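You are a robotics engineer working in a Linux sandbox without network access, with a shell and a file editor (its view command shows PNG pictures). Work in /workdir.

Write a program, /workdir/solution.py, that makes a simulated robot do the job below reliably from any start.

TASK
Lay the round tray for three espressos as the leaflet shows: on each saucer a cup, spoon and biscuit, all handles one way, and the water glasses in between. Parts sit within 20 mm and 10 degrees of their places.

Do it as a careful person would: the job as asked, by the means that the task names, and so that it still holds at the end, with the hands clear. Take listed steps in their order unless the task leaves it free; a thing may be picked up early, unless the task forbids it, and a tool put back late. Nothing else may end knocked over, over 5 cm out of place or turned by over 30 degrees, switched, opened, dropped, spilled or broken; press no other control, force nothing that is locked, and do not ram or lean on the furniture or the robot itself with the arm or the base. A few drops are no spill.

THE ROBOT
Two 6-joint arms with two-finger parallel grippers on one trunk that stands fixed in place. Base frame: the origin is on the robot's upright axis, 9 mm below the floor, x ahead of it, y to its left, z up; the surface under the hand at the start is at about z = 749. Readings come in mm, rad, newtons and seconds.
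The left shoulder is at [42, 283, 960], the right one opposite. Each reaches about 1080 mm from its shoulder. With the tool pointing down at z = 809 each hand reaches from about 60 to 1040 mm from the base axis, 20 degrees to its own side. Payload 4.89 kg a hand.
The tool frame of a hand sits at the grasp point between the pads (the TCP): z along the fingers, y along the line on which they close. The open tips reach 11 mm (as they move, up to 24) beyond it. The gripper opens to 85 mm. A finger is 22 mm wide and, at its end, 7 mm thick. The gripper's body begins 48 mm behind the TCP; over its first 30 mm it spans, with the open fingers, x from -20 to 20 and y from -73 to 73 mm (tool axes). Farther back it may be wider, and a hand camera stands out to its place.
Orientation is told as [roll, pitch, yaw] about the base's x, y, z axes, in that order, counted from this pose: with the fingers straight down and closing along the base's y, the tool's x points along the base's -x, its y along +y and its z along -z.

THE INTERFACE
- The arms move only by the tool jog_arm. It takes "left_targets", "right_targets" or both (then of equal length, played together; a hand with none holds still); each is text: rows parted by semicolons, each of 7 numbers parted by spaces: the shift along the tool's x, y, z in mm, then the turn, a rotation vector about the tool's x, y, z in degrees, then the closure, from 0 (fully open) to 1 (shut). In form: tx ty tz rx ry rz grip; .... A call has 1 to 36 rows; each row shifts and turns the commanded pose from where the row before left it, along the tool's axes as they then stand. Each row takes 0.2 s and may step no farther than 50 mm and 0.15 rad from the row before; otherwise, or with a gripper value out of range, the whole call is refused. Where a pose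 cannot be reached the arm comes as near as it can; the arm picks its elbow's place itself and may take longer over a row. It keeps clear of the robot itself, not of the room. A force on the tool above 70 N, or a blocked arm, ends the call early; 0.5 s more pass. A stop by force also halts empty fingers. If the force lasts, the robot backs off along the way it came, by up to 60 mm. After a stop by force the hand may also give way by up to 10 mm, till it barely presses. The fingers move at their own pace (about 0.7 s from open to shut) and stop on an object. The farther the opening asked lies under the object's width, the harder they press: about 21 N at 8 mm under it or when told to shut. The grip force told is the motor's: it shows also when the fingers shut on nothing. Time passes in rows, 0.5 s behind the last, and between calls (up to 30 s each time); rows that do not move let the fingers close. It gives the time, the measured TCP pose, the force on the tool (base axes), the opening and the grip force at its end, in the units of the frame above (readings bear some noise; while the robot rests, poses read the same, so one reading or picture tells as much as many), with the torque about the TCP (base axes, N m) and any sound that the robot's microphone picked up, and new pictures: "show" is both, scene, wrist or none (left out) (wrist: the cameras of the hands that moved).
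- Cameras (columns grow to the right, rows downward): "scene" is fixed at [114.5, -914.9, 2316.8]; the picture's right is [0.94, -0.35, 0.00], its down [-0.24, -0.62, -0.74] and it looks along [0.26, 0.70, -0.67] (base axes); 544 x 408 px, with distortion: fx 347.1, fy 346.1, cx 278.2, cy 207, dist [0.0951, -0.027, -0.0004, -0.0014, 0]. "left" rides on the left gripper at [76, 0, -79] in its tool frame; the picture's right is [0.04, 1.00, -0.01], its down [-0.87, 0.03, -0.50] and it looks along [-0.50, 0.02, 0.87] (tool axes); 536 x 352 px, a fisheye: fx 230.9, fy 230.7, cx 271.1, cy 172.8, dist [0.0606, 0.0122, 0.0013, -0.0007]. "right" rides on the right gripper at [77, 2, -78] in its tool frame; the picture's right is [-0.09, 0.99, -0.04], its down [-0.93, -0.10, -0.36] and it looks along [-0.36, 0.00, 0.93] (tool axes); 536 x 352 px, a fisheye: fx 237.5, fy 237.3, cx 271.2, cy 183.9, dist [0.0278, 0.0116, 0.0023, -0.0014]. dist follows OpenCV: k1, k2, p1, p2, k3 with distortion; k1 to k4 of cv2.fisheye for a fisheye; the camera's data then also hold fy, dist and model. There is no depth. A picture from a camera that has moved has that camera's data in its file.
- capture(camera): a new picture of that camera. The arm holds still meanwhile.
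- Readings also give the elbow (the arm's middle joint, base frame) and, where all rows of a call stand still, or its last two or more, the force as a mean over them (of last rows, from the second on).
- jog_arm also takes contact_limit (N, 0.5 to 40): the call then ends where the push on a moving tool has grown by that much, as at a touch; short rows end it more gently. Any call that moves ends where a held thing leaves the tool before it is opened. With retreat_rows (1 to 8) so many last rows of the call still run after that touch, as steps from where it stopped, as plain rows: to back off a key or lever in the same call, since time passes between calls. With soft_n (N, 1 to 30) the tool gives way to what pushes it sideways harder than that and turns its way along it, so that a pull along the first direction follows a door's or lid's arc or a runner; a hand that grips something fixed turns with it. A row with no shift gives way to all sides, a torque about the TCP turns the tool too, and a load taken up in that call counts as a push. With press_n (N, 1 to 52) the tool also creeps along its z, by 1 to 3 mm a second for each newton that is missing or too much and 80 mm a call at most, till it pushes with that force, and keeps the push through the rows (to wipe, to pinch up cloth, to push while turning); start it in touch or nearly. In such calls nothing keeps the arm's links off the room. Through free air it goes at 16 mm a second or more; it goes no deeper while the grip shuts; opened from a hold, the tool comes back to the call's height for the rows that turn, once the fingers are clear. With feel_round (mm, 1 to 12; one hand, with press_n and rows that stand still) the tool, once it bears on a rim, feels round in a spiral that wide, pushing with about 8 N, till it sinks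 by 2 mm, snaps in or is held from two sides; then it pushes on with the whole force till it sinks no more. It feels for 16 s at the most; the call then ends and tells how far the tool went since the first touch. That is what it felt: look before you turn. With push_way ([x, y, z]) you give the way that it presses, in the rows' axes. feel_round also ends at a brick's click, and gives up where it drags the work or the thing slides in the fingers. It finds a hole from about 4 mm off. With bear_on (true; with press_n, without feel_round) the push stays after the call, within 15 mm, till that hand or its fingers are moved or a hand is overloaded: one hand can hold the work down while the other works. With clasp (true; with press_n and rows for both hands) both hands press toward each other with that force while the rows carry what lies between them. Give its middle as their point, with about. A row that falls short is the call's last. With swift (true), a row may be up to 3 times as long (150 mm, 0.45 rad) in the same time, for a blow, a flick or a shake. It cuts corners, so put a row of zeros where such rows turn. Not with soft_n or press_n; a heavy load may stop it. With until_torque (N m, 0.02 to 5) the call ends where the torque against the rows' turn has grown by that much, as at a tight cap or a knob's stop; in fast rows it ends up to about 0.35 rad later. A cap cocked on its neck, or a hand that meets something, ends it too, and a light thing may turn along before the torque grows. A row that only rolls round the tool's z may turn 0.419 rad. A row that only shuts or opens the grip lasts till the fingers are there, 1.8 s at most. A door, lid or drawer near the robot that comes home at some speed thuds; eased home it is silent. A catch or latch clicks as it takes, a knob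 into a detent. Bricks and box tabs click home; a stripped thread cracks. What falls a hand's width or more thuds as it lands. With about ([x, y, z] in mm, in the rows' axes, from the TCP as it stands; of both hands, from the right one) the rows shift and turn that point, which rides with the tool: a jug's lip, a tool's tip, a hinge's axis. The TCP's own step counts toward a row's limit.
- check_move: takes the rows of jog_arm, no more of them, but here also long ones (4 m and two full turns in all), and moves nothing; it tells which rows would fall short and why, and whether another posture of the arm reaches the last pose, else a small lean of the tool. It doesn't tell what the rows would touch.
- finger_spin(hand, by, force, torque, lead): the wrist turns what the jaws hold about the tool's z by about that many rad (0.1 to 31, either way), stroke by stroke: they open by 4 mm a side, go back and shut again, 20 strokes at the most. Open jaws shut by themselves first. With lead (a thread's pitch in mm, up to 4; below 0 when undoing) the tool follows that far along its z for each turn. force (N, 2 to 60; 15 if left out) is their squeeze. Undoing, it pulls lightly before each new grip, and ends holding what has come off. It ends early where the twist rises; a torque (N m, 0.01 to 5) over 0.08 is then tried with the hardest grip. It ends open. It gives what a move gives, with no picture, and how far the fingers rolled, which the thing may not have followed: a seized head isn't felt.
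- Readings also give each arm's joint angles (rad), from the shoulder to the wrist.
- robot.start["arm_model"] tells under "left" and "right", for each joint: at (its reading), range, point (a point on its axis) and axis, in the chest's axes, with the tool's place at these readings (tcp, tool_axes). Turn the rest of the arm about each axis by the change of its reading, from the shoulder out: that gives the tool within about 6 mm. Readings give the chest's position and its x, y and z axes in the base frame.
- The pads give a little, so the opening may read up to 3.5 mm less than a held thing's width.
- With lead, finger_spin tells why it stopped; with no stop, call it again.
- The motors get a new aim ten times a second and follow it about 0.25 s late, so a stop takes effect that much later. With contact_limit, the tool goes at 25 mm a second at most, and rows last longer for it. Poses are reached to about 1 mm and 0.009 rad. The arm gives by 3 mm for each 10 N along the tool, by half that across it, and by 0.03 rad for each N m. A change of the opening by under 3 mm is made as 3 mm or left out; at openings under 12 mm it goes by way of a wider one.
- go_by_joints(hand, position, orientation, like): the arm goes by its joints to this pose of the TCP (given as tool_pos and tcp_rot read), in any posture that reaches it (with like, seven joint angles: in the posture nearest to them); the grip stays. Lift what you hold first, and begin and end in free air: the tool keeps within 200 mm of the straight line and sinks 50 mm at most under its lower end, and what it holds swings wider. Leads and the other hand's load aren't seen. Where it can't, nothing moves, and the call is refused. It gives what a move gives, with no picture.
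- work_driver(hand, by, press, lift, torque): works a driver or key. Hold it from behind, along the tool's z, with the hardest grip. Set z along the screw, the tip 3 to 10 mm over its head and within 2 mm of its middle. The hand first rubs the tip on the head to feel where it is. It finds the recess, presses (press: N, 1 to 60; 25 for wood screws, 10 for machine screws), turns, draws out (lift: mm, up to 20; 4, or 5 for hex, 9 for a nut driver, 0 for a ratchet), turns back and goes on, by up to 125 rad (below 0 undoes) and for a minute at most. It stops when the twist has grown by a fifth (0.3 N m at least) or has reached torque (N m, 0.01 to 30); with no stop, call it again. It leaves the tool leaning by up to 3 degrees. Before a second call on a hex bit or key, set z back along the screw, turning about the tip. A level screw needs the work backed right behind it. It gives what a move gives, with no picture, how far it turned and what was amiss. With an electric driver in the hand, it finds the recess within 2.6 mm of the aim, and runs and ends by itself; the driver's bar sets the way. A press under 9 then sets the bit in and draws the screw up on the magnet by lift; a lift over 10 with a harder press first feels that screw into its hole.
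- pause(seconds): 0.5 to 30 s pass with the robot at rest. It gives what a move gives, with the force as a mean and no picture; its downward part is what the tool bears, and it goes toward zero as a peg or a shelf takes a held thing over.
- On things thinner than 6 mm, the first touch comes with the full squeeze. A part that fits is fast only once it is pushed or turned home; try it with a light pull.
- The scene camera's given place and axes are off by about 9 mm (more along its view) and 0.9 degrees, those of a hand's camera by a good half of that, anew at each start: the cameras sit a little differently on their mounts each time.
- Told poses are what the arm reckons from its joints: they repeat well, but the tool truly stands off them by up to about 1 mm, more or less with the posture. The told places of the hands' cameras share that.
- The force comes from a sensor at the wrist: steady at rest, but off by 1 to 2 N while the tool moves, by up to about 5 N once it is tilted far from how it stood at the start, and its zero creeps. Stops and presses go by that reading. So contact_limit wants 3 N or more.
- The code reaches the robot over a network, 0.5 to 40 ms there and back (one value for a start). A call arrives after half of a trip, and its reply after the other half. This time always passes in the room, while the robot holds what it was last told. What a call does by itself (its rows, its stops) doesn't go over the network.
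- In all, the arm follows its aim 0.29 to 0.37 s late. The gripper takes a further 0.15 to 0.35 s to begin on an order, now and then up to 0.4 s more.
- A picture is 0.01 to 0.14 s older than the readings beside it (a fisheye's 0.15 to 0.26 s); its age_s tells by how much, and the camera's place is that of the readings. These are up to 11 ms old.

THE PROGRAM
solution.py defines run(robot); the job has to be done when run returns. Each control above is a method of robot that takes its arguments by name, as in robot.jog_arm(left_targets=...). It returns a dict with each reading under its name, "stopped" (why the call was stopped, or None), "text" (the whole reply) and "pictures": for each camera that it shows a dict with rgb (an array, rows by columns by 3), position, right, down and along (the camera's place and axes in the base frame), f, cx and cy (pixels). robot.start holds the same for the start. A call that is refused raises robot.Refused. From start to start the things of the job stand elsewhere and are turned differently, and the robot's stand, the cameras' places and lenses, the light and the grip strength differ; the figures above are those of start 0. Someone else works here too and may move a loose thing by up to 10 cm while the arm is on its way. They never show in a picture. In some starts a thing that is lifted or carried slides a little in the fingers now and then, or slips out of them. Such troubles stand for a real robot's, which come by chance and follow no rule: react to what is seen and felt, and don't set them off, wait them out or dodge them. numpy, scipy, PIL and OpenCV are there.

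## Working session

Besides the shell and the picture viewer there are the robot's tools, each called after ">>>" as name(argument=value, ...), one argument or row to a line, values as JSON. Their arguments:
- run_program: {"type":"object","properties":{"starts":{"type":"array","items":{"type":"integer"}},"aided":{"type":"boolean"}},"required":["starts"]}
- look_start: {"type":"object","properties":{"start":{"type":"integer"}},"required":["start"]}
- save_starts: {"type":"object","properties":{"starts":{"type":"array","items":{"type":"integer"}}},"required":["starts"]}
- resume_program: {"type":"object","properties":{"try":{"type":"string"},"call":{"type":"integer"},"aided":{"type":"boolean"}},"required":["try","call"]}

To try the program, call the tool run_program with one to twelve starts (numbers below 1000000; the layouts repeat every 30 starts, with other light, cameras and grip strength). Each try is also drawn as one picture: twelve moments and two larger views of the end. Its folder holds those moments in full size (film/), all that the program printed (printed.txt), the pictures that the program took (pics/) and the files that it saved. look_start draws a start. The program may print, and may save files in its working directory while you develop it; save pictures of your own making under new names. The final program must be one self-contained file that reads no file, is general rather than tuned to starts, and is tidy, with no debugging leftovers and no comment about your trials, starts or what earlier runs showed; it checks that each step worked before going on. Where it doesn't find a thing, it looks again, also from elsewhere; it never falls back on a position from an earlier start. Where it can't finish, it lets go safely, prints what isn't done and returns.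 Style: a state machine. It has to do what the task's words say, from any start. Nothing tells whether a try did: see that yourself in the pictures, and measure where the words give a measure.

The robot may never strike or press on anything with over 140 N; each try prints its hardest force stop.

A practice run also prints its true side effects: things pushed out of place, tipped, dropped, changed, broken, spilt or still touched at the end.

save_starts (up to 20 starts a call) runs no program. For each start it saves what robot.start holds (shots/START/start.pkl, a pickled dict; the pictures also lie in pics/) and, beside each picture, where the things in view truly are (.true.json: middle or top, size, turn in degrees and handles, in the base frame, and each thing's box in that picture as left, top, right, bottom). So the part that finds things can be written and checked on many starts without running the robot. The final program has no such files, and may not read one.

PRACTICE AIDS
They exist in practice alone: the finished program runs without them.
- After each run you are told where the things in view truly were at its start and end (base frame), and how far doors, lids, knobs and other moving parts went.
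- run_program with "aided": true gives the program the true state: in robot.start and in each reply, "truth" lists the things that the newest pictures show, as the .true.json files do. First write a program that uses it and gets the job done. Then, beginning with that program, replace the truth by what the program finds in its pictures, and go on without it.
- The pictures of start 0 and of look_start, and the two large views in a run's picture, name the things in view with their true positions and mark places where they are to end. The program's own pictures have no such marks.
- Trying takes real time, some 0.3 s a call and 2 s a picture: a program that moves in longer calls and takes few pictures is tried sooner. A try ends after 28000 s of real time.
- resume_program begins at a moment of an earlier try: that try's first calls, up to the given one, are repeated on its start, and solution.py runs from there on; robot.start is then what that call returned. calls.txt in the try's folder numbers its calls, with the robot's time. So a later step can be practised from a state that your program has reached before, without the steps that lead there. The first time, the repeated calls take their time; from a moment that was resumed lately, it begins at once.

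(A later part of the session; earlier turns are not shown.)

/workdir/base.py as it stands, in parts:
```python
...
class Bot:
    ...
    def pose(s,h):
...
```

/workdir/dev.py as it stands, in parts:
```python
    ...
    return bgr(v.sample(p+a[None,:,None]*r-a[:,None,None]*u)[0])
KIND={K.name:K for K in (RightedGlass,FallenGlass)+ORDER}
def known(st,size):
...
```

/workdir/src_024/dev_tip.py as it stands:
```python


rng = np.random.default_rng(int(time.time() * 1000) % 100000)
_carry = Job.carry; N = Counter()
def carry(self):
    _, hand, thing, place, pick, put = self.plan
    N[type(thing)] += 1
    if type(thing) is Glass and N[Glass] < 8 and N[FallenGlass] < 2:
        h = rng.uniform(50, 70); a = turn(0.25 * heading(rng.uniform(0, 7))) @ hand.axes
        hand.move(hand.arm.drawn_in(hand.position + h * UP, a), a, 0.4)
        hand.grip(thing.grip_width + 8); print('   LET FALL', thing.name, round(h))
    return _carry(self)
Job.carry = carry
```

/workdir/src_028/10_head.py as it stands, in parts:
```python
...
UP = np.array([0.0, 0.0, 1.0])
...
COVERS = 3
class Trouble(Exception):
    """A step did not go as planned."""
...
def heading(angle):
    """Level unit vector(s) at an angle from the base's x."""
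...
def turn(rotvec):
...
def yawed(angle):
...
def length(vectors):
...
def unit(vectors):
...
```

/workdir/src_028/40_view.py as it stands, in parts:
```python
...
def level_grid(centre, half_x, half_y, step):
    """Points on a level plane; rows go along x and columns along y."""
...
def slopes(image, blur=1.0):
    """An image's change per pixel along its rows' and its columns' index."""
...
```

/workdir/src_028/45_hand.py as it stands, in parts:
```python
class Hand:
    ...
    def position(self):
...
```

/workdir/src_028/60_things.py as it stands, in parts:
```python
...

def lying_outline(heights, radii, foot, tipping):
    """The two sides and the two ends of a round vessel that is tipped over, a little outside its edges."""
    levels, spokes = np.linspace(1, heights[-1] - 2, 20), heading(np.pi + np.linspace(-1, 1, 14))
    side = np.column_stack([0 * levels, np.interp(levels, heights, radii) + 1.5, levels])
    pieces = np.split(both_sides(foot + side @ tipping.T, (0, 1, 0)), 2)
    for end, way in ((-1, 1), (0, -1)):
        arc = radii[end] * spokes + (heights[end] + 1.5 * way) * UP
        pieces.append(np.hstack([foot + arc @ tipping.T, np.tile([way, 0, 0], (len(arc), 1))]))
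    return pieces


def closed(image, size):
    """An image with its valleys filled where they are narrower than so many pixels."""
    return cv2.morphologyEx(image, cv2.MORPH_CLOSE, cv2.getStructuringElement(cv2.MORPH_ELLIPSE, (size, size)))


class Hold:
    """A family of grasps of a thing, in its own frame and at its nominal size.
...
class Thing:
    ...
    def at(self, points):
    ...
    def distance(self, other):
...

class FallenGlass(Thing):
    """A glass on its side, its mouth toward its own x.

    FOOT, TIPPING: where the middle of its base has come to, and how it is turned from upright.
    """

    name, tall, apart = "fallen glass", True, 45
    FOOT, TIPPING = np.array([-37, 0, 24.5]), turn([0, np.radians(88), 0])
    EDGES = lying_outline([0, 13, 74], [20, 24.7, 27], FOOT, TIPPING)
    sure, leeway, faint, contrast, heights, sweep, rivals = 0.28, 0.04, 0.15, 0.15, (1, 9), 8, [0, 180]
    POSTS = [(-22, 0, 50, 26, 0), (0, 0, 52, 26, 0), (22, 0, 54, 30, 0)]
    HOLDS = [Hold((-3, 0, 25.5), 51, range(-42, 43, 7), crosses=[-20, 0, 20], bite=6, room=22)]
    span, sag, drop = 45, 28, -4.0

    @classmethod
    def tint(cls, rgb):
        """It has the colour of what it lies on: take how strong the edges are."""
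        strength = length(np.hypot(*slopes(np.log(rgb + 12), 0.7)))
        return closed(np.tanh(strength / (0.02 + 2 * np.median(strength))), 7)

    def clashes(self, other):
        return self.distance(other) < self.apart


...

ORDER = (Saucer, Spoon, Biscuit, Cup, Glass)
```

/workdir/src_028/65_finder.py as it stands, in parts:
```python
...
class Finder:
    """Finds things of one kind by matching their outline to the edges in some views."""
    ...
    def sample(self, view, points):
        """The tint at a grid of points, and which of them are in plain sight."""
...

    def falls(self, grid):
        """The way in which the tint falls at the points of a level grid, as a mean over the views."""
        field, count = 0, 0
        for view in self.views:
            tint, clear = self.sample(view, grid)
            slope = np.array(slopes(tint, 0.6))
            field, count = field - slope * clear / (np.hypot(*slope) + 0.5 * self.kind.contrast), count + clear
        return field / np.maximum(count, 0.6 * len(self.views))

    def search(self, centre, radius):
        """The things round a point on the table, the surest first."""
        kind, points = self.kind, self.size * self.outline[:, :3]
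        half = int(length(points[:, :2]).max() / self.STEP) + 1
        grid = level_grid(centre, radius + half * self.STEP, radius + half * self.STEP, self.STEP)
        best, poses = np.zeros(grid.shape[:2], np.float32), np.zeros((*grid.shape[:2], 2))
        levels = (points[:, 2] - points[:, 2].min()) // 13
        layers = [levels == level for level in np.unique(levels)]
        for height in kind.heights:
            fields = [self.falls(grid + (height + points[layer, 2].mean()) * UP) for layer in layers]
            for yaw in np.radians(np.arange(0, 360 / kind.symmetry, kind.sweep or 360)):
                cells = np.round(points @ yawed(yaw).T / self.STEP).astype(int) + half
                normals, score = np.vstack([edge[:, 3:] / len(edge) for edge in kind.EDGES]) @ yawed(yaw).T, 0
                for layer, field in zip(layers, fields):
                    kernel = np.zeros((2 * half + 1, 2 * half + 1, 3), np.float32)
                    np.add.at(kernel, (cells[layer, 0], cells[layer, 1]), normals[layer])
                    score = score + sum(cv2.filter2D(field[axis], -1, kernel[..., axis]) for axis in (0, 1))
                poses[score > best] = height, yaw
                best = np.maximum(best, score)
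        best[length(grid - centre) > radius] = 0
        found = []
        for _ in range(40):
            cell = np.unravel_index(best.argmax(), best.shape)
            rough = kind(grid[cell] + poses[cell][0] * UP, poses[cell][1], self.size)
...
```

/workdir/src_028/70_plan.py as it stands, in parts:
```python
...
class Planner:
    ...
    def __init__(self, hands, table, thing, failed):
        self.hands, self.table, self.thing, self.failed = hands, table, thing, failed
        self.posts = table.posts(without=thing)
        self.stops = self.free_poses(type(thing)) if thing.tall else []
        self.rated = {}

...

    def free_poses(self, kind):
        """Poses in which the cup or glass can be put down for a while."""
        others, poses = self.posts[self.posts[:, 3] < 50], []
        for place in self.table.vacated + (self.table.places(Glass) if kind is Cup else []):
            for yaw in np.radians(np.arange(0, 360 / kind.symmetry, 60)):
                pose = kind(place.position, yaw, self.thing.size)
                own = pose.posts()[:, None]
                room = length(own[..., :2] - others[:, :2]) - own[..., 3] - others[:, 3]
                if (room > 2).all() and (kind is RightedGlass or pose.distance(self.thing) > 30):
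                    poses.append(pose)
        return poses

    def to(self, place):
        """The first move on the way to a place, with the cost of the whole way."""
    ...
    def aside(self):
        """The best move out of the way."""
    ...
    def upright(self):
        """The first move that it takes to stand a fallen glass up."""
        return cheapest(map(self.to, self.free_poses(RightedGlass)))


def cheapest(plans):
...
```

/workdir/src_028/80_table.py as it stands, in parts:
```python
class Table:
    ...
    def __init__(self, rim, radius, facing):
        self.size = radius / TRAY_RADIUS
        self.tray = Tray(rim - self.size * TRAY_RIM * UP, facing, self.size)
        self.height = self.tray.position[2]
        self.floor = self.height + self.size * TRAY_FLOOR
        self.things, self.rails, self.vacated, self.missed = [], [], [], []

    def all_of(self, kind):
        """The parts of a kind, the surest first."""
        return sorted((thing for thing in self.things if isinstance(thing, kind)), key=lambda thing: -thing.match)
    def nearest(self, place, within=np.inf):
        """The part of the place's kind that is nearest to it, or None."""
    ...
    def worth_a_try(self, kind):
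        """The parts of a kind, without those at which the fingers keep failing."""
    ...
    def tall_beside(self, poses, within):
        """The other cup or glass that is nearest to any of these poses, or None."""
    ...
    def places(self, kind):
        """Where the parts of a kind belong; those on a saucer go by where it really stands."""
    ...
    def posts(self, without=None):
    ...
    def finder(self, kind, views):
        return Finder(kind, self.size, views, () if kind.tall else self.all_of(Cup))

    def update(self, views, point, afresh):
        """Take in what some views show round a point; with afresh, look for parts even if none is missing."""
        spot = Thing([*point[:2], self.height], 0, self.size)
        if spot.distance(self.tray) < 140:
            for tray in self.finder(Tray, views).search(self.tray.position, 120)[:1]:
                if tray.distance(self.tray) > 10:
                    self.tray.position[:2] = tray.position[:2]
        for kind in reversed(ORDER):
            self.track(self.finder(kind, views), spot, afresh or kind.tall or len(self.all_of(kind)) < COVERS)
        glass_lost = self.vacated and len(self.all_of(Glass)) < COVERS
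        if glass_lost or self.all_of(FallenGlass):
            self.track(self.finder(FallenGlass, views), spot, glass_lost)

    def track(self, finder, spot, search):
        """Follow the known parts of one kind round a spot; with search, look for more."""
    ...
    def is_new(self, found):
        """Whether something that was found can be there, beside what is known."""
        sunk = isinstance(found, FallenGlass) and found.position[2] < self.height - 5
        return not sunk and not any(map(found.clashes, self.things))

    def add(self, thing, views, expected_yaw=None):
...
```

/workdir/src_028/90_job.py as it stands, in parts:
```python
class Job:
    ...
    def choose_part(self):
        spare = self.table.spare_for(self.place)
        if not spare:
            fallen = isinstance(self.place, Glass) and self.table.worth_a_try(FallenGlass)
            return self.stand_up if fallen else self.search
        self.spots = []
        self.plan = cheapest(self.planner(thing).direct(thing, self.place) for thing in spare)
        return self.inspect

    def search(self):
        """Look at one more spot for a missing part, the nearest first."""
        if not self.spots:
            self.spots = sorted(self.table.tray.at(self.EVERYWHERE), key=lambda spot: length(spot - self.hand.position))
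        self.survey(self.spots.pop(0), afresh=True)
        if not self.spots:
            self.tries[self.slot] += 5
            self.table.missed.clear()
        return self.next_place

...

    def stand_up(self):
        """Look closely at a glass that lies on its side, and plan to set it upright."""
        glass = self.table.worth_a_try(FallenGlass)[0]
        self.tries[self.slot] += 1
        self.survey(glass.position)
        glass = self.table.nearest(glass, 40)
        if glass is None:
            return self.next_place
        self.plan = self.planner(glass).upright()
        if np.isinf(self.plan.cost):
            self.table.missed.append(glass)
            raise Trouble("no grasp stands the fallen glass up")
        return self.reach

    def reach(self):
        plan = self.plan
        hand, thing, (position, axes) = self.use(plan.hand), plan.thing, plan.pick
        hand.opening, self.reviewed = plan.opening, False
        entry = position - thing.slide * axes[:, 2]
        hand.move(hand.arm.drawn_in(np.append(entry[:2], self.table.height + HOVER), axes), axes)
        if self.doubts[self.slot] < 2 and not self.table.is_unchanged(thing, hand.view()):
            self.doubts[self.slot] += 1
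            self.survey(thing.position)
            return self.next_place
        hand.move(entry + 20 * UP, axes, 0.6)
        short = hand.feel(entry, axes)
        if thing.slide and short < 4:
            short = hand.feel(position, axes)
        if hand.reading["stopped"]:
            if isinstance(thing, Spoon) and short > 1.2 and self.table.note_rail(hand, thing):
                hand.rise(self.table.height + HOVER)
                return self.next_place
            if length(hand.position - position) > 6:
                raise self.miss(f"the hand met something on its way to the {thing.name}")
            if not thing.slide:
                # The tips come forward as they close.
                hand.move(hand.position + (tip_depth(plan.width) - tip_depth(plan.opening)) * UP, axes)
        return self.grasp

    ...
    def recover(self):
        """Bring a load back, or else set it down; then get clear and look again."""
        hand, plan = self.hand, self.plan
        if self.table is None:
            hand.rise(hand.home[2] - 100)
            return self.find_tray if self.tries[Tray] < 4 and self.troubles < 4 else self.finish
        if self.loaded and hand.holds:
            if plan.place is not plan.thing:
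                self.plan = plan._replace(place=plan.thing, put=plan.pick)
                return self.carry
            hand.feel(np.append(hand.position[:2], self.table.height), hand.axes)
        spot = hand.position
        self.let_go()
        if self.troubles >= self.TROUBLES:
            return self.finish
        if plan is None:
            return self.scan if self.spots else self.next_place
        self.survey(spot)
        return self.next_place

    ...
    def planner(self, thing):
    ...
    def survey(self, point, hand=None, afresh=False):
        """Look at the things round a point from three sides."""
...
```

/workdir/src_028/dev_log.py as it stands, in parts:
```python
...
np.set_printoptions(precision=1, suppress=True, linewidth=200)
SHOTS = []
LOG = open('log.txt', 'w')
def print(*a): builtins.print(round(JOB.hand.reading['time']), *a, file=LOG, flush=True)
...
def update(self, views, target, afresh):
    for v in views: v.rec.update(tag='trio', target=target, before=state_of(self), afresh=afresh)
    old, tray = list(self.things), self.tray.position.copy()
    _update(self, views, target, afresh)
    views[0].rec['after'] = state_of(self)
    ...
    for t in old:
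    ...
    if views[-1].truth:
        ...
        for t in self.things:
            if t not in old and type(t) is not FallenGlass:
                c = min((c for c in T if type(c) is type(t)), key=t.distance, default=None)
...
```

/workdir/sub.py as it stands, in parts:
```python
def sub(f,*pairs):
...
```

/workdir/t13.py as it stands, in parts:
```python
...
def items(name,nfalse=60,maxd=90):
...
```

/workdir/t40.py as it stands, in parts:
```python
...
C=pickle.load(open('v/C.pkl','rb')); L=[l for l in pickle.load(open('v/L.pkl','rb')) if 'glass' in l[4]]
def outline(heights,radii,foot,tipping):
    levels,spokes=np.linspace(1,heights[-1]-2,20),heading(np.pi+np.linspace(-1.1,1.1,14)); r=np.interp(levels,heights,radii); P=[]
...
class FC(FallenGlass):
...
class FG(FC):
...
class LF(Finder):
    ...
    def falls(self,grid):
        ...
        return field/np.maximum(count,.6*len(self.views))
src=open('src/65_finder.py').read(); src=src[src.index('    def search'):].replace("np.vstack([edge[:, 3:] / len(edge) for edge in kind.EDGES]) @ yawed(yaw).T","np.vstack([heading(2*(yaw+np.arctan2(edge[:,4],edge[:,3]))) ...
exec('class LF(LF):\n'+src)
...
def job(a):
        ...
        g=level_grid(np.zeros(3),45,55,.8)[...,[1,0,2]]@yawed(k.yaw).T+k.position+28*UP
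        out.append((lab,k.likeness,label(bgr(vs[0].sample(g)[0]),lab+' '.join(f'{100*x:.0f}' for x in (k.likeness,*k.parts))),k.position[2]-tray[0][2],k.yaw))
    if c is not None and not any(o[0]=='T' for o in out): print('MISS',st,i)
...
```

View /workdir/v/a.png

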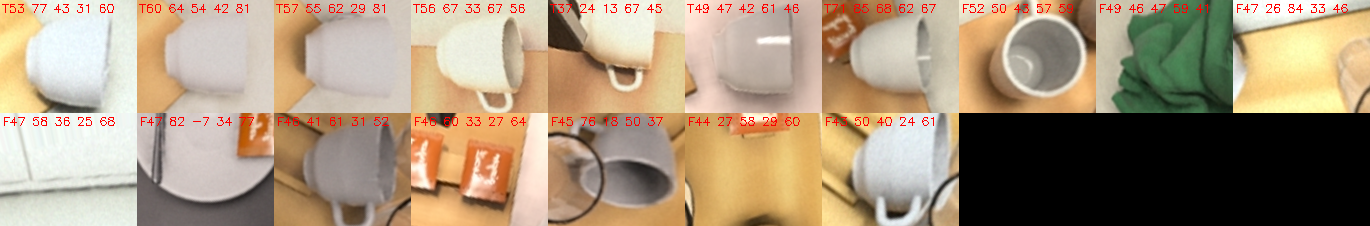

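```bash
cd /workdir; CT=.02 python t40.py FG
```

```text
[[ 0.5   0.52  0.46  0.37  0.49  0.64  0.48  0.56  0.6   0.45  0.61  0.55  0.65  0.61  0.58  0.66  0.62  0.62  0.59  0.62  0.6   0.56  0.64  0.53  0.48  0.54]
 [ 3.75  8.61 -4.25 -2.39  9.64  4.75  9.    1.36  9.    2.11  2.89  5.5   2.14  7.5  12.39  2.11  2.14  0.25  2.11  4.   12.    2.86  1.36 13.86 10.5   7.86]]
[0.55 0.55 0.53 0.51 0.5  0.5  0.48 0.48 0.47 0.45 0.45 0.45]
[-1, 0, 14, -2, -1, -4, 0, -1, -2, 5, 0, -1, -2, 15, 0, 0, 0, 0, 0, 2, 2, 1, 1, 0, -1, -1]
```

```bash
cd /workdir && python - <<'E'
from sub import sub
p='src/60_things.py'; s=open(p).read()
a=s.index('def lying_outline'); b=s.index('def closed(')
s=s[:a]+'''def lying_outline(heights, radii, foot, tipping):
    """The two sides and the two ends of a round vessel that is tipped over, with their outward normals."""
    levels, spokes = np.linspace(heights[0] + 2, heights[-1] - 3, 20), heading(np.pi + np.linspace(-1, 1, 14))
    wall, pieces = np.interp(levels, heights, radii), []
    for way in (1, -1):
        side = np.column_stack([0 * wall, way * wall, levels])
        pieces.append((side, unit(np.outer(np.gradient(wall, levels), [-1, 0, 0]) + [0, way, 0])))
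    for end, way in ((-1, 1), (0, -1)):
        pieces.append((radii[end] * spokes + heights[end] * UP, np.tile([way, 0, 0], (len(spokes), 1))))
    return [np.hstack([foot + points @ tipping.T, normals]) for points, normals in pieces]


'''+s[b:]
a=s.index('class FallenGlass'); b=s.index('ORDER = (')
s=s[:a]+'''class Fallen(Thing):
    """A cup or glass on its side, its mouth toward its own x.

    FOOT, TIPPING: where the middle of its base has come to, and how it is turned from upright.
    """

    tall, leeway, faint, heights, sweep, rivals = True, 0.04, 0.15, (1, 9), 8, [0, 180]
    span, sag, drop = 45, 28, -4.0

    def clashes(self, other):
        return self.distance(other) < self.apart and not isinstance(other, Saucer)


class FallenCup(Fallen):
    name, FOOT, TIPPING = "fallen cup", np.array([-27, 0, 22]), turn([0, np.radians(80), 0])
    EDGES, sure, contrast = lying_outline([0, 5, 14, 28, 55], [17, 18, 24, 27.5, 29], FOOT, TIPPING), 0.38, 0.01
    POSTS = [(-14, 0, 52, 25, 0), (12, 0, 60, 31, 0), (8, 0, 15, 44, 0)]
    HOLDS = [Hold((2, 0, 27), 55, range(-42, 43, 7), crosses=[-20, 0, 20], bite=5, room=20)]

    @classmethod
    def tint(cls, rgb):
        return cv2.GaussianBlur(np.log(rgb + 12), (0, 0), 1)

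    def margin(self, finder, fits):
        """All of its outline shows, and the wall within is of an even white."""
        wall = level_grid(np.array([-2, 0, 50]), 15, 12, 3)
        tints = np.array([finder.sample(view, self.at(wall))[0] for view in finder.views])
        colourful = np.median(np.percentile(np.ptp(tints, axis=-1), 85, axis=(1, 2)))
        uneven = np.median(np.ptp(tints.mean(-1), axis=1))
        return min(fits.mean() - self.sure, fits.min() - 0.08, 0.5 - colourful, 0.35 - uneven)


class FallenGlass(Fallen):
    name, FOOT, TIPPING = "fallen glass", np.array([-37, 0, 24.5]), turn([0, np.radians(88), 0])
    EDGES, sure, contrast = lying_outline([-1.5, 13, 75.5], [21, 26.2, 28.3], FOOT, TIPPING), 0.28, 0.15
    POSTS = [(-22, 0, 50, 26, 0), (0, 0, 52, 26, 0), (22, 0, 54, 30, 0)]
    HOLDS = [Hold((-3, 0, 25.5), 51, range(-42, 43, 7), crosses=[-20, 0, 20], bite=6, room=22)]

    @classmethod
    def tint(cls, rgb):
        """It has the colour of what it lies on: take how strong the edges are."""
        strength = length(np.hypot(*slopes(np.log(rgb + 12), 0.7)))
        return closed(np.tanh(strength / (0.02 + 2 * np.median(strength))), 7)


class Righted(Thing):
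    """A place to stand a fallen cup or glass up, in the grasp in which it was taken."""

    symmetry, POSTS = 48, [(0, 0, 75, 42, 0)]

    def __init__(self, position, fallen):
        super().__init__(position, 0, fallen.size)
        self.foot, self.tipping = fallen.size * fallen.FOOT, fallen.TIPPING

    def grasps(self, hold):
        positions, axes = super().grasps(hold)
        return (positions - self.foot) @ self.tipping, self.tipping.T @ axes


'''+s[b:]
s=s.replace("ORDER = (Saucer, Spoon, Biscuit, Cup, Glass)\n","ORDER = (Saucer, Spoon, Biscuit, Cup, Glass)\nFALLEN = {Cup: FallenCup, Glass: FallenGlass}\n")
open(p,'w').write(s)
sub('src/65_finder.py',('''    def falls(self, grid):
        """The way in which the tint falls at the points of a level grid, as a mean over the views."""
''','''    def fall(self, tint):
        """The way in which the tint falls at the points of a level grid."""
        slope = np.array(slopes(tint, 0.6))
        return -slope / (np.hypot(*slope) + 0.5 * self.kind.contrast)

    def expected_fall(self, normals):
        return normals

    def mean_fall(self, grid):
'''),
('''            slope = np.array(slopes(tint, 0.6))
            field, count = field - slope * clear / (np.hypot(*slope) + 0.5 * self.kind.contrast), count + clear
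''','''            field, count = field + clear * self.fall(tint), count + clear
'''),("self.falls(","self.mean_fall("),
("                normals, score = np.vstack([edge[:, 3:] / len(edge) for edge in kind.EDGES]) @ yawed(yaw).T, 0\n",
 "                falls, score = self.expected_fall(self.outline[:, 3:] @ yawed(yaw).T) * shares, 0\n"),("normals[layer]","falls[layer]"),
("        for height in kind.heights:\n","        shares = np.vstack([np.full((len(edge), 1), 1 / len(edge)) for edge in kind.EDGES])\n        for height in kind.heights:\n"))
open('src/65_finder.py','a').write('''

class SilhouetteFinder(Finder):
    """Finds things that may be lighter or darker than what is behind them: only an edge's line counts."""

    def edge(self, view, points, normals, tangents):
        across, along, clear = super().edge(view, points, normals, tangents)
        return length(across) - length(along), length(along), clear

    def fall(self, tint):
        """Its angle is doubled, so that opposite ways come out the same."""
        along_x, along_y = slopes(tint, 0.6)
        doubled = ((along_x + 1j * along_y) ** 2).sum(-1)
        doubled /= (np.sqrt(np.abs(doubled)) + 0.25 * self.kind.contrast) ** 2
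        return np.float32([doubled.real, doubled.imag])

    def expected_fall(self, normals):
        return heading(2 * np.arctan2(normals[:, 1], normals[:, 0]))
''')
p='src/70_plan.py'; s=open(p).read()
a=s.index('    def free_poses'); b=s.index('    def to(')
s=s[:a]+'''    def has_room(self, pose):
        own, others = pose.posts()[:, None], self.posts[self.posts[:, 3] < 50]
        return (length(own[..., :2] - others[:, :2]) > own[..., 3] + others[:, 3] + 2).all()

    def free_poses(self):
        """Poses in which a cup or glass can be put down for a while."""
        thing = self.thing
        spots = self.table.vacated + (self.table.places(Glass) if isinstance(thing, Cup) else [])
        yaws = np.radians(np.arange(0, 360 / thing.symmetry, 60))
        poses = [type(thing)(spot.position, yaw, thing.size) for spot, yaw in product(spots, yaws)]
        return [pose for pose in poses if pose.distance(thing) > 30 and self.has_room(pose)]

'''+s[b:]
open(p,'w').write(s)
sub(p,("self.free_poses(type(thing))","self.free_poses()"),("stand a fallen glass up","stand a fallen cup or glass up"),
("        return cheapest(map(self.to, self.free_poses(RightedGlass)))","        places = [Righted(spot.position, self.thing) for spot in self.table.vacated]\n        return cheapest(self.to(place) for place in places if self.has_room(place))"))
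sub('src/80_table.py',("""        glass_lost = self.vacated and len(self.all_of(Glass)) < COVERS
        if glass_lost or self.all_of(FallenGlass):
            self.track(self.finder(FallenGlass, views), spot, glass_lost)
""","""        for kind, fallen in FALLEN.items():
            if len(self.all_of(kind)) >= COVERS:
                self.things = [thing for thing in self.things if not isinstance(thing, fallen)]
            elif self.upset:
                self.track(SilhouetteFinder(fallen, self.size, views) if kind is Cup else self.finder(fallen, views), spot, True)
"""),
("self.track(SilhouetteFinder(fallen, self.size, views) if kind is Cup else self.finder(fallen, views), spot, True)","self.track(self.finder(fallen, views), spot, True)"),
("        return Finder(kind, self.size, views, () if","        finder = SilhouetteFinder if kind is FallenCup else Finder\n        return finder(kind, self.size, views, () if"),
("self.vacated, self.missed = [], [], [], []\n","self.vacated, self.missed = [], [], [], []\n        # Whether anything has happened that may have tipped a cup or glass over.\n        self.upset = False\n"),
("""        sunk = isinstance(found, FallenGlass) and found.position[2] < self.height - 5
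        return not sunk and not any(map(found.clashes, self.things))
""","""        if isinstance(found, Fallen):
            return found.position[2] > self.height - 5 and not any(map(found.clashes, self.things))
        return not any(map(found.clashes, self.all_of(ORDER)))
"""))
p='src/90_job.py'; s=open(p).read()
a=s.index('    def stand_up'); b=s.index('    def reach(self)')
s=s[:a]+'''    def stand_up(self):
        """Look closely at a cup or glass that lies on its side, and plan to set it upright."""
        fallen = self.table.worth_a_try(FALLEN[type(self.place)])[0]
        self.tries[self.slot] += 1
        self.survey(fallen.position)
        fallen = self.table.nearest(fallen, 40)
        if fallen is None:
            return self.next_place
        self.plan = self.planner(fallen).upright()
        blocker = self.table.tall_beside([fallen], 110)
        if blocker and self.plan.cost > 6:
            self.plan = cheapest([self.plan, self.planner(blocker).aside()])
        if np.isinf(self.plan.cost):
            self.table.missed.append(fallen)
            raise Trouble(f"no grasp stands the {fallen.name} up")
        return self.reach

'''+s[b:]
open(p,'w').write(s)
sub(p,("            fallen = isinstance(self.place, Glass) and self.table.worth_a_try(FallenGlass)","            fallen = self.place.tall and self.table.worth_a_try(FALLEN[type(self.place)])"),
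("            self.table.missed.clear()\n","            self.table.missed, self.table.upset = [], True\n"),
("        spot = hand.position\n","        spot, self.table.upset = hand.position, plan is not None\n"))
sub('dev.py',("(RightedGlass,FallenGlass)","(FallenCup,FallenGlass)"))
sub('src/dev_log.py',("type(t) is not FallenGlass","not isinstance(t, Fallen)"),("SHOTS = []\n","SHOTS = []; Righted.name = 'RIGHTED'\n"))
s=open('t40.py').read(); a=s.index('def outline'); b=s.index('NEG=[]')
s=s[:a]+"FC,FG=FallenCup,FallenGlass; LF=lambda K,*a:(SilhouetteFinder if K is FC else Finder)(K,*a)\n"+s[b:]
open('t40.py','w').write(s.replace("(k.likeness,*k.parts)","(k.likeness,k.match)"))
E
grep -n "upset" src/90_job.py; python t40.py FG; python t40.py FC
```

```text
102:            self.table.missed, self.table.upset = [], True
224:        spot, self.table.upset = hand.position, plan is not None
[[ 0.31  0.45  0.39  0.39  0.48  0.38  0.33  0.5   0.46  0.33  0.5   0.46  0.58  0.3   0.51  0.5   0.57  0.57  0.49  0.53  0.44  0.38  0.6   0.51  0.35  0.37]
 [ 5.61  7.5  -0.86 -2.    7.5   3.75  8.25 12.75  9.39 12.    2.5   6.36  1.75  7.5  13.86  1.   12.    0.61  2.5   3.25 10.89  2.14  1.39  4.86  7.89  9.  ]]
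[0.31 0.3  0.28 0.28]
[1, -1, 13, -1, -1, -5, 0, -1, 0, 4, 1, 0, 0, 20, 0, 0, 0, 1, -1, 2, 1, 1, 1, 0, 0, 0]
MISS 223 143
MISS 216 331
MISS 223 539
MISS 223 529
[[ 0.56  0.63  0.58  0.64  0.52  0.72]
 [ 9.25  7.11  6.36  6.75  5.5  11.64]]
[0.53 0.51 0.5  0.47 0.46 0.46 0.44 0.43 0.42 0.42 0.42 0.4 ]
```

View /workdir/v/a.png

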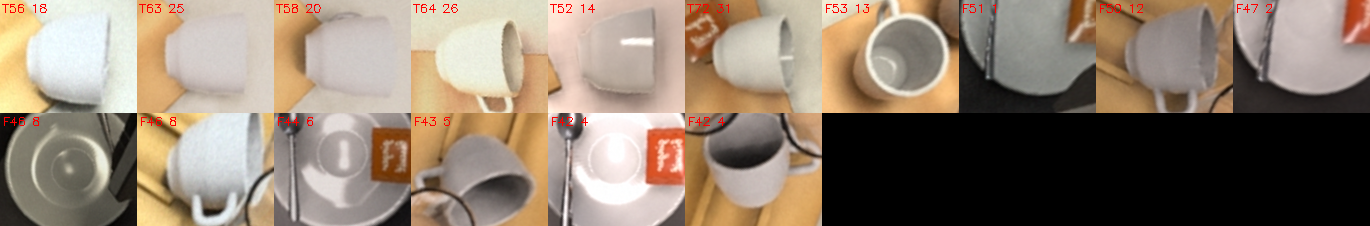

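```bash
cd /workdir && ls src && wc -l src/*.py && diff -r src_028 src
```

```text
10_head.py
20_arm.py
30_gripper.py
40_view.py
45_hand.py
50_tray.py
60_things.py
65_finder.py
70_plan.py
80_table.py
90_job.py
dev_aided.py
dev_drop.py
dev_exp.py
dev_lay.py
dev_log.py
dev_redo.py
dev_survey.py
dev_tip.py
   67 src/10_head.py
   77 src/20_arm.py
   26 src/30_gripper.py
   63 src/40_view.py
  116 src/45_hand.py
   93 src/50_tray.py
  270 src/60_things.py
  150 src/65_finder.py
  114 src/70_plan.py
  180 src/80_table.py
  287 src/90_job.py
   60 src/dev_aided.py
   30 src/dev_drop.py
   26 src/dev_exp.py
   42 src/dev_lay.py
   90 src/dev_log.py
   14 src/dev_redo.py
   70 src/dev_survey.py
   28 src/dev_tip.py
 1803 total
diff -r src_028/60_things.py src/60_things.py
21,24c21,26
<     """The two sides and the two ends of a round vessel that is tipped over, a little outside its edges."""
<     levels, spokes = np.linspace(1, heights[-1] - 2, 20), heading(np.pi + np.linspace(-1, 1, 14))
<     side = np.column_stack([0 * levels, np.interp(levels, heights, radii) + 1.5, levels])
<     pieces = np.split(both_sides(foot + side @ tipping.T, (0, 1, 0)), 2)
---
>     """The two sides and the two ends of a round vessel that is tipped over, with their outward normals."""
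>     levels, spokes = np.linspace(heights[0] + 2, heights[-1] - 3, 20), heading(np.pi + np.linspace(-1, 1, 14))
>     wall, pieces = np.interp(levels, heights, radii), []
>     for way in (1, -1):
>         side = np.column_stack([0 * wall, way * wall, levels])
>         pieces.append((side, unit(np.outer(np.gradient(wall, levels), [-1, 0, 0]) + [0, way, 0])))
26,28c28,29
<         arc = radii[end] * spokes + (heights[end] + 1.5 * way) * UP
<         pieces.append(np.hstack([foot + arc @ tipping.T, np.tile([way, 0, 0], (len(arc), 1))]))
<     return pieces
---
>         pieces.append((radii[end] * spokes + heights[end] * UP, np.tile([way, 0, 0], (len(spokes), 1))))
>     return [np.hstack([foot + points @ tipping.T, normals]) for points, normals in pieces]
209,210c210,211
< class FallenGlass(Thing):
<     """A glass on its side, its mouth toward its own x.
---
> class Fallen(Thing):
>     """A cup or glass on its side, its mouth toward its own x.
215,218c216,244
<     name, tall, apart = "fallen glass", True, 45
<     FOOT, TIPPING = np.array([-37, 0, 24.5]), turn([0, np.radians(88), 0])
<     EDGES = lying_outline([0, 13, 74], [20, 24.7, 27], FOOT, TIPPING)
<     sure, leeway, faint, contrast, heights, sweep, rivals = 0.28, 0.04, 0.15, 0.15, (1, 9), 8, [0, 180]
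---
>     tall, leeway, faint, heights, sweep, rivals = True, 0.04, 0.15, (1, 9), 8, [0, 180]
>     span, sag, drop = 45, 28, -4.0
> 
>     def clashes(self, other):
>         return self.distance(other) < self.apart and not isinstance(other, Saucer)
> 
> 
> class FallenCup(Fallen):
>     name, FOOT, TIPPING = "fallen cup", np.array([-27, 0, 22]), turn([0, np.radians(80), 0])
>     EDGES, sure, contrast = lying_outline([0, 5, 14, 28, 55], [17, 18, 24, 27.5, 29], FOOT, TIPPING), 0.38, 0.01
>     POSTS = [(-14, 0, 52, 25, 0), (12, 0, 60, 31, 0), (8, 0, 15, 44, 0)]
>     HOLDS = [Hold((2, 0, 27), 55, range(-42, 43, 7), crosses=[-20, 0, 20], bite=5, room=20)]
> 
>     @classmethod
>     def tint(cls, rgb):
>         return cv2.GaussianBlur(np.log(rgb + 12), (0, 0), 1)
> 
>     def margin(self, finder, fits):
>         """All of its outline shows, and the wall within is of an even white."""
>         wall = level_grid(np.array([-2, 0, 50]), 15, 12, 3)
>         tints = np.array([finder.sample(view, self.at(wall))[0] for view in finder.views])
>         colourful = np.median(np.percentile(np.ptp(tints, axis=-1), 85, axis=(1, 2)))
>         uneven = np.median(np.ptp(tints.mean(-1), axis=1))
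>         return min(fits.mean() - self.sure, fits.min() - 0.08, 0.5 - colourful, 0.35 - uneven)
> 
> 
> class FallenGlass(Fallen):
>     name, FOOT, TIPPING = "fallen glass", np.array([-37, 0, 24.5]), turn([0, np.radians(88), 0])
>     EDGES, sure, contrast = lying_outline([-1.5, 13, 75.5], [21, 26.2, 28.3], FOOT, TIPPING), 0.28, 0.15
221d246
<     span, sag, drop = 45, 28, -4.0
229,230d253
<     def clashes(self, other):
<         return self.distance(other) < self.apart
231a255,258
> class Righted(Thing):
>     """A place to stand a fallen cup or glass up, in the grasp in which it was taken."""
> 
>     symmetry, POSTS = 48, [(0, 0, 75, 42, 0)]
233,234c260,262
< class RightedGlass(Glass):
<     """A place for a glass that the hand holds as it took it lying."""
---
>     def __init__(self, position, fallen):
>         super().__init__(position, 0, fallen.size)
>         self.foot, self.tipping = fallen.size * fallen.FOOT, fallen.TIPPING
238c266
<         return (positions - self.size * FallenGlass.FOOT) @ FallenGlass.TIPPING, FallenGlass.TIPPING.T @ axes
---
>         return (positions - self.foot) @ self.tipping, self.tipping.T @ axes
241a270
> FALLEN = {Cup: FallenCup, Glass: FallenGlass}
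diff -r src_028/65_finder.py src/65_finder.py
87,88c87,95
<     def falls(self, grid):
<         """The way in which the tint falls at the points of a level grid, as a mean over the views."""
---
>     def fall(self, tint):
>         """The way in which the tint falls at the points of a level grid."""
>         slope = np.array(slopes(tint, 0.6))
>         return -slope / (np.hypot(*slope) + 0.5 * self.kind.contrast)
> 
>     def expected_fall(self, normals):
>         return normals
> 
>     def mean_fall(self, grid):
92,93c99
<             slope = np.array(slopes(tint, 0.6))
<             field, count = field - slope * clear / (np.hypot(*slope) + 0.5 * self.kind.contrast), count + clear
---
>             field, count = field + clear * self.fall(tint), count + clear
103a110
>         shares = np.vstack([np.full((len(edge), 1), 1 / len(edge)) for edge in kind.EDGES])
105c112
<             fields = [self.falls(grid + (height + points[layer, 2].mean()) * UP) for layer in layers]
---
>             fields = [self.mean_fall(grid + (height + points[layer, 2].mean()) * UP) for layer in layers]
108c115
<                 normals, score = np.vstack([edge[:, 3:] / len(edge) for edge in kind.EDGES]) @ yawed(yaw).T, 0
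---
>                 falls, score = self.expected_fall(self.outline[:, 3:] @ yawed(yaw).T) * shares, 0
111c118
<                     np.add.at(kernel, (cells[layer, 0], cells[layer, 1]), normals[layer])
---
>                     np.add.at(kernel, (cells[layer, 0], cells[layer, 1]), falls[layer])
125a133,150
> 
> 
> class SilhouetteFinder(Finder):
>     """Finds things that may be lighter or darker than what is behind them: only an edge's line counts."""
> 
>     def edge(self, view, points, normals, tangents):
>         across, along, clear = super().edge(view, points, normals, tangents)
>         return length(across) - length(along), length(along), clear
> 
>     def fall(self, tint):
>         """Its angle is doubled, so that opposite ways come out the same."""
>         along_x, along_y = slopes(tint, 0.6)
>         doubled = ((along_x + 1j * along_y) ** 2).sum(-1)
>         doubled /= (np.sqrt(np.abs(doubled)) + 0.25 * self.kind.contrast) ** 2
>         return np.float32([doubled.real, doubled.imag])
> 
>     def expected_fall(self, normals):
>         return heading(2 * np.arctan2(normals[:, 1], normals[:, 0]))
diff -r src_028/70_plan.py src/70_plan.py
29c29
<         self.stops = self.free_poses(type(thing)) if thing.tall else []
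---
>         self.stops = self.free_poses() if thing.tall else []
81,91c81,91
<     def free_poses(self, kind):
<         """Poses in which the cup or glass can be put down for a while."""
<         others, poses = self.posts[self.posts[:, 3] < 50], []
<         for place in self.table.vacated + (self.table.places(Glass) if kind is Cup else []):
<             for yaw in np.radians(np.arange(0, 360 / kind.symmetry, 60)):
<                 pose = kind(place.position, yaw, self.thing.size)
<                 own = pose.posts()[:, None]
<                 room = length(own[..., :2] - others[:, :2]) - own[..., 3] - others[:, 3]
<                 if (room > 2).all() and (kind is RightedGlass or pose.distance(self.thing) > 30):
<                     poses.append(pose)
<         return poses
---
>     def has_room(self, pose):
>         own, others = pose.posts()[:, None], self.posts[self.posts[:, 3] < 50]
>         return (length(own[..., :2] - others[:, :2]) > own[..., 3] + others[:, 3] + 2).all()
> 
>     def free_poses(self):
>         """Poses in which a cup or glass can be put down for a while."""
>         thing = self.thing
>         spots = self.table.vacated + (self.table.places(Glass) if isinstance(thing, Cup) else [])
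>         yaws = np.radians(np.arange(0, 360 / thing.symmetry, 60))
>         poses = [type(thing)(spot.position, yaw, thing.size) for spot, yaw in product(spots, yaws)]
>         return [pose for pose in poses if pose.distance(thing) > 30 and self.has_room(pose)]
108,109c108,110
<         """The first move that it takes to stand a fallen glass up."""
<         return cheapest(map(self.to, self.free_poses(RightedGlass)))
---
>         """The first move that it takes to stand a fallen cup or glass up."""
>         places = [Righted(spot.position, self.thing) for spot in self.table.vacated]
>         return cheapest(self.to(place) for place in places if self.has_room(place))
diff -r src_028/80_table.py src/80_table.py
16a17,18
>         # Whether anything has happened that may have tipped a cup or glass over.
>         self.upset = False
119c121,122
<         return Finder(kind, self.size, views, () if kind.tall else self.all_of(Cup))
---
>         finder = SilhouetteFinder if kind is FallenCup else Finder
>         return finder(kind, self.size, views, () if kind.tall else self.all_of(Cup))
130,132c133,137
<         glass_lost = self.vacated and len(self.all_of(Glass)) < COVERS
<         if glass_lost or self.all_of(FallenGlass):
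<             self.track(self.finder(FallenGlass, views), spot, glass_lost)
---
>         for kind, fallen in FALLEN.items():
>             if len(self.all_of(kind)) >= COVERS:
>                 self.things = [thing for thing in self.things if not isinstance(thing, fallen)]
>             elif self.upset:
>                 self.track(self.finder(fallen, views), spot, True)
156,157c161,163
<         sunk = isinstance(found, FallenGlass) and found.position[2] < self.height - 5
<         return not sunk and not any(map(found.clashes, self.things))
---
>         if isinstance(found, Fallen):
>             return found.position[2] > self.height - 5 and not any(map(found.clashes, self.things))
>         return not any(map(found.clashes, self.all_of(ORDER)))
diff -r src_028/90_job.py src/90_job.py
89c89
<             fallen = isinstance(self.place, Glass) and self.table.worth_a_try(FallenGlass)
---
>             fallen = self.place.tall and self.table.worth_a_try(FALLEN[type(self.place)])
102c102
<             self.table.missed.clear()
---
>             self.table.missed, self.table.upset = [], True
125,126c125,126
<         """Look closely at a glass that lies on its side, and plan to set it upright."""
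<         glass = self.table.worth_a_try(FallenGlass)[0]
---
>         """Look closely at a cup or glass that lies on its side, and plan to set it upright."""
>         fallen = self.table.worth_a_try(FALLEN[type(self.place)])[0]
128,130c128,130
<         self.survey(glass.position)
<         glass = self.table.nearest(glass, 40)
<         if glass is None:
---
>         self.survey(fallen.position)
>         fallen = self.table.nearest(fallen, 40)
>         if fallen is None:
132c132,135
<         self.plan = self.planner(glass).upright()
---
>         self.plan = self.planner(fallen).upright()
>         blocker = self.table.tall_beside([fallen], 110)
>         if blocker and self.plan.cost > 6:
>             self.plan = cheapest([self.plan, self.planner(blocker).aside()])
134,135c137,138
<             self.table.missed.append(glass)
<             raise Trouble("no grasp stands the fallen glass up")
---
>             self.table.missed.append(fallen)
>             raise Trouble(f"no grasp stands the {fallen.name} up")
221c224
<         spot = hand.position
---
>         spot, self.table.upset = hand.position, plan is not None
diff -r src_028/dev_log.py src/dev_log.py
5c5
< SHOTS = []
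---
> SHOTS = []; Righted.name = 'RIGHTED'
55c55
<             if t not in old and type(t) is not FallenGlass:
---
>             if t not in old and not isinstance(t, Fallen):
```

```bash
cd /workdir; cat build.sh; cat src/dev_tip.py; cat t37.py
```

```text
#!/bin/bash
cd /workdir; cat src/[0-9]*.py "$@" > solution.py; python -m py_compile solution.py


rng = np.random.default_rng(int(time.time() * 1000) % 100000)
_carry = Job.carry; N = Counter()
Job.TROUBLES = 28
def carry(self):
    hand, thing, t = self.hand, self.plan.thing, self.table
    N[type(thing)] += 1
    if type(thing) is Cup: return None
    if thing.flat: print('   GOT cost', round(self.plan.cost, 1), 'w', round(self.plan.width), self.w); self.tries[self.slot] = 0; t.missed.clear(); self.failed_grasps.clear()
    if type(thing) is Biscuit and N[type(thing)] % 4 and N[Biscuit] < 12:
        hand.move(hand.arm.drawn_in(np.append(hand.position[:2], t.height + 110), hand.axes), hand.axes, 0.4)
        a = yawed(rng.uniform(-.7, .7)) @ self.plan.put[1]
        if not hand.arm.reaches(t.tray.position + 80 * UP, a): a = self.plan.put[1]
        p = t.tray.at(rng.uniform(0, 90) * heading(rng.choice(t.GLASS_BEARINGS))) if N[Biscuit] % 4 < 3 else self.place.position + [rng.uniform(0, 30), rng.uniform(-30, 30), -25]
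        for h in (110, 70): hand.move(hand.arm.drawn_in(p + h * UP, a), a, 0.7, True)
        if not hand.holds: print('   LOST IT')
        hand.grip(self.plan.opening); raise Trouble('LET FALL ' + thing.name)
    return _carry(self)
Job.carry = carry
_reach = Job.reach
def reach(self):
    k, t = self.plan.thing, self.table
    if k.flat and t.on_tray(k):
        c = min((c for s in SHOTS[-3:] for c in (conv(x, t.size) for x in s['truth']) if type(c) is type(k)), key=k.distance)
        print('   AT', len(SHOTS) - 3, 'r', round(k.distance(t.tray)), 's', round(min(map(k.distance, t.all_of(Saucer)))), 'z', round(c.position[2] - t.floor), 'dz', round(k.position[2] - c.position[2]), 'tilt', c.t['tilt'])
    return _reach(self)
Job.reach = reach
from dev import *
D=load(24,208); S=D['shots']; H=hands()
for i in trios(D):
    if i+3<len(S) and S[i+3]['tag']=='hover' and i%3==0:
        t=table_at(D,i); K=KIND[S[i+3]['kind']]; t.update([V(s) for s in S[i:i+3]],S[i]['target'],False); k=t.nearest(K(S[i+3]['target'],0,1)); P=Planner(H,t,k,[]); p=P.upright() if K is FallenGlass else P.to(t.places(K)[2]); print(k.name,round(p.cost,1),t.is_unchanged(k,V(S[i+3])),end='; ')
```

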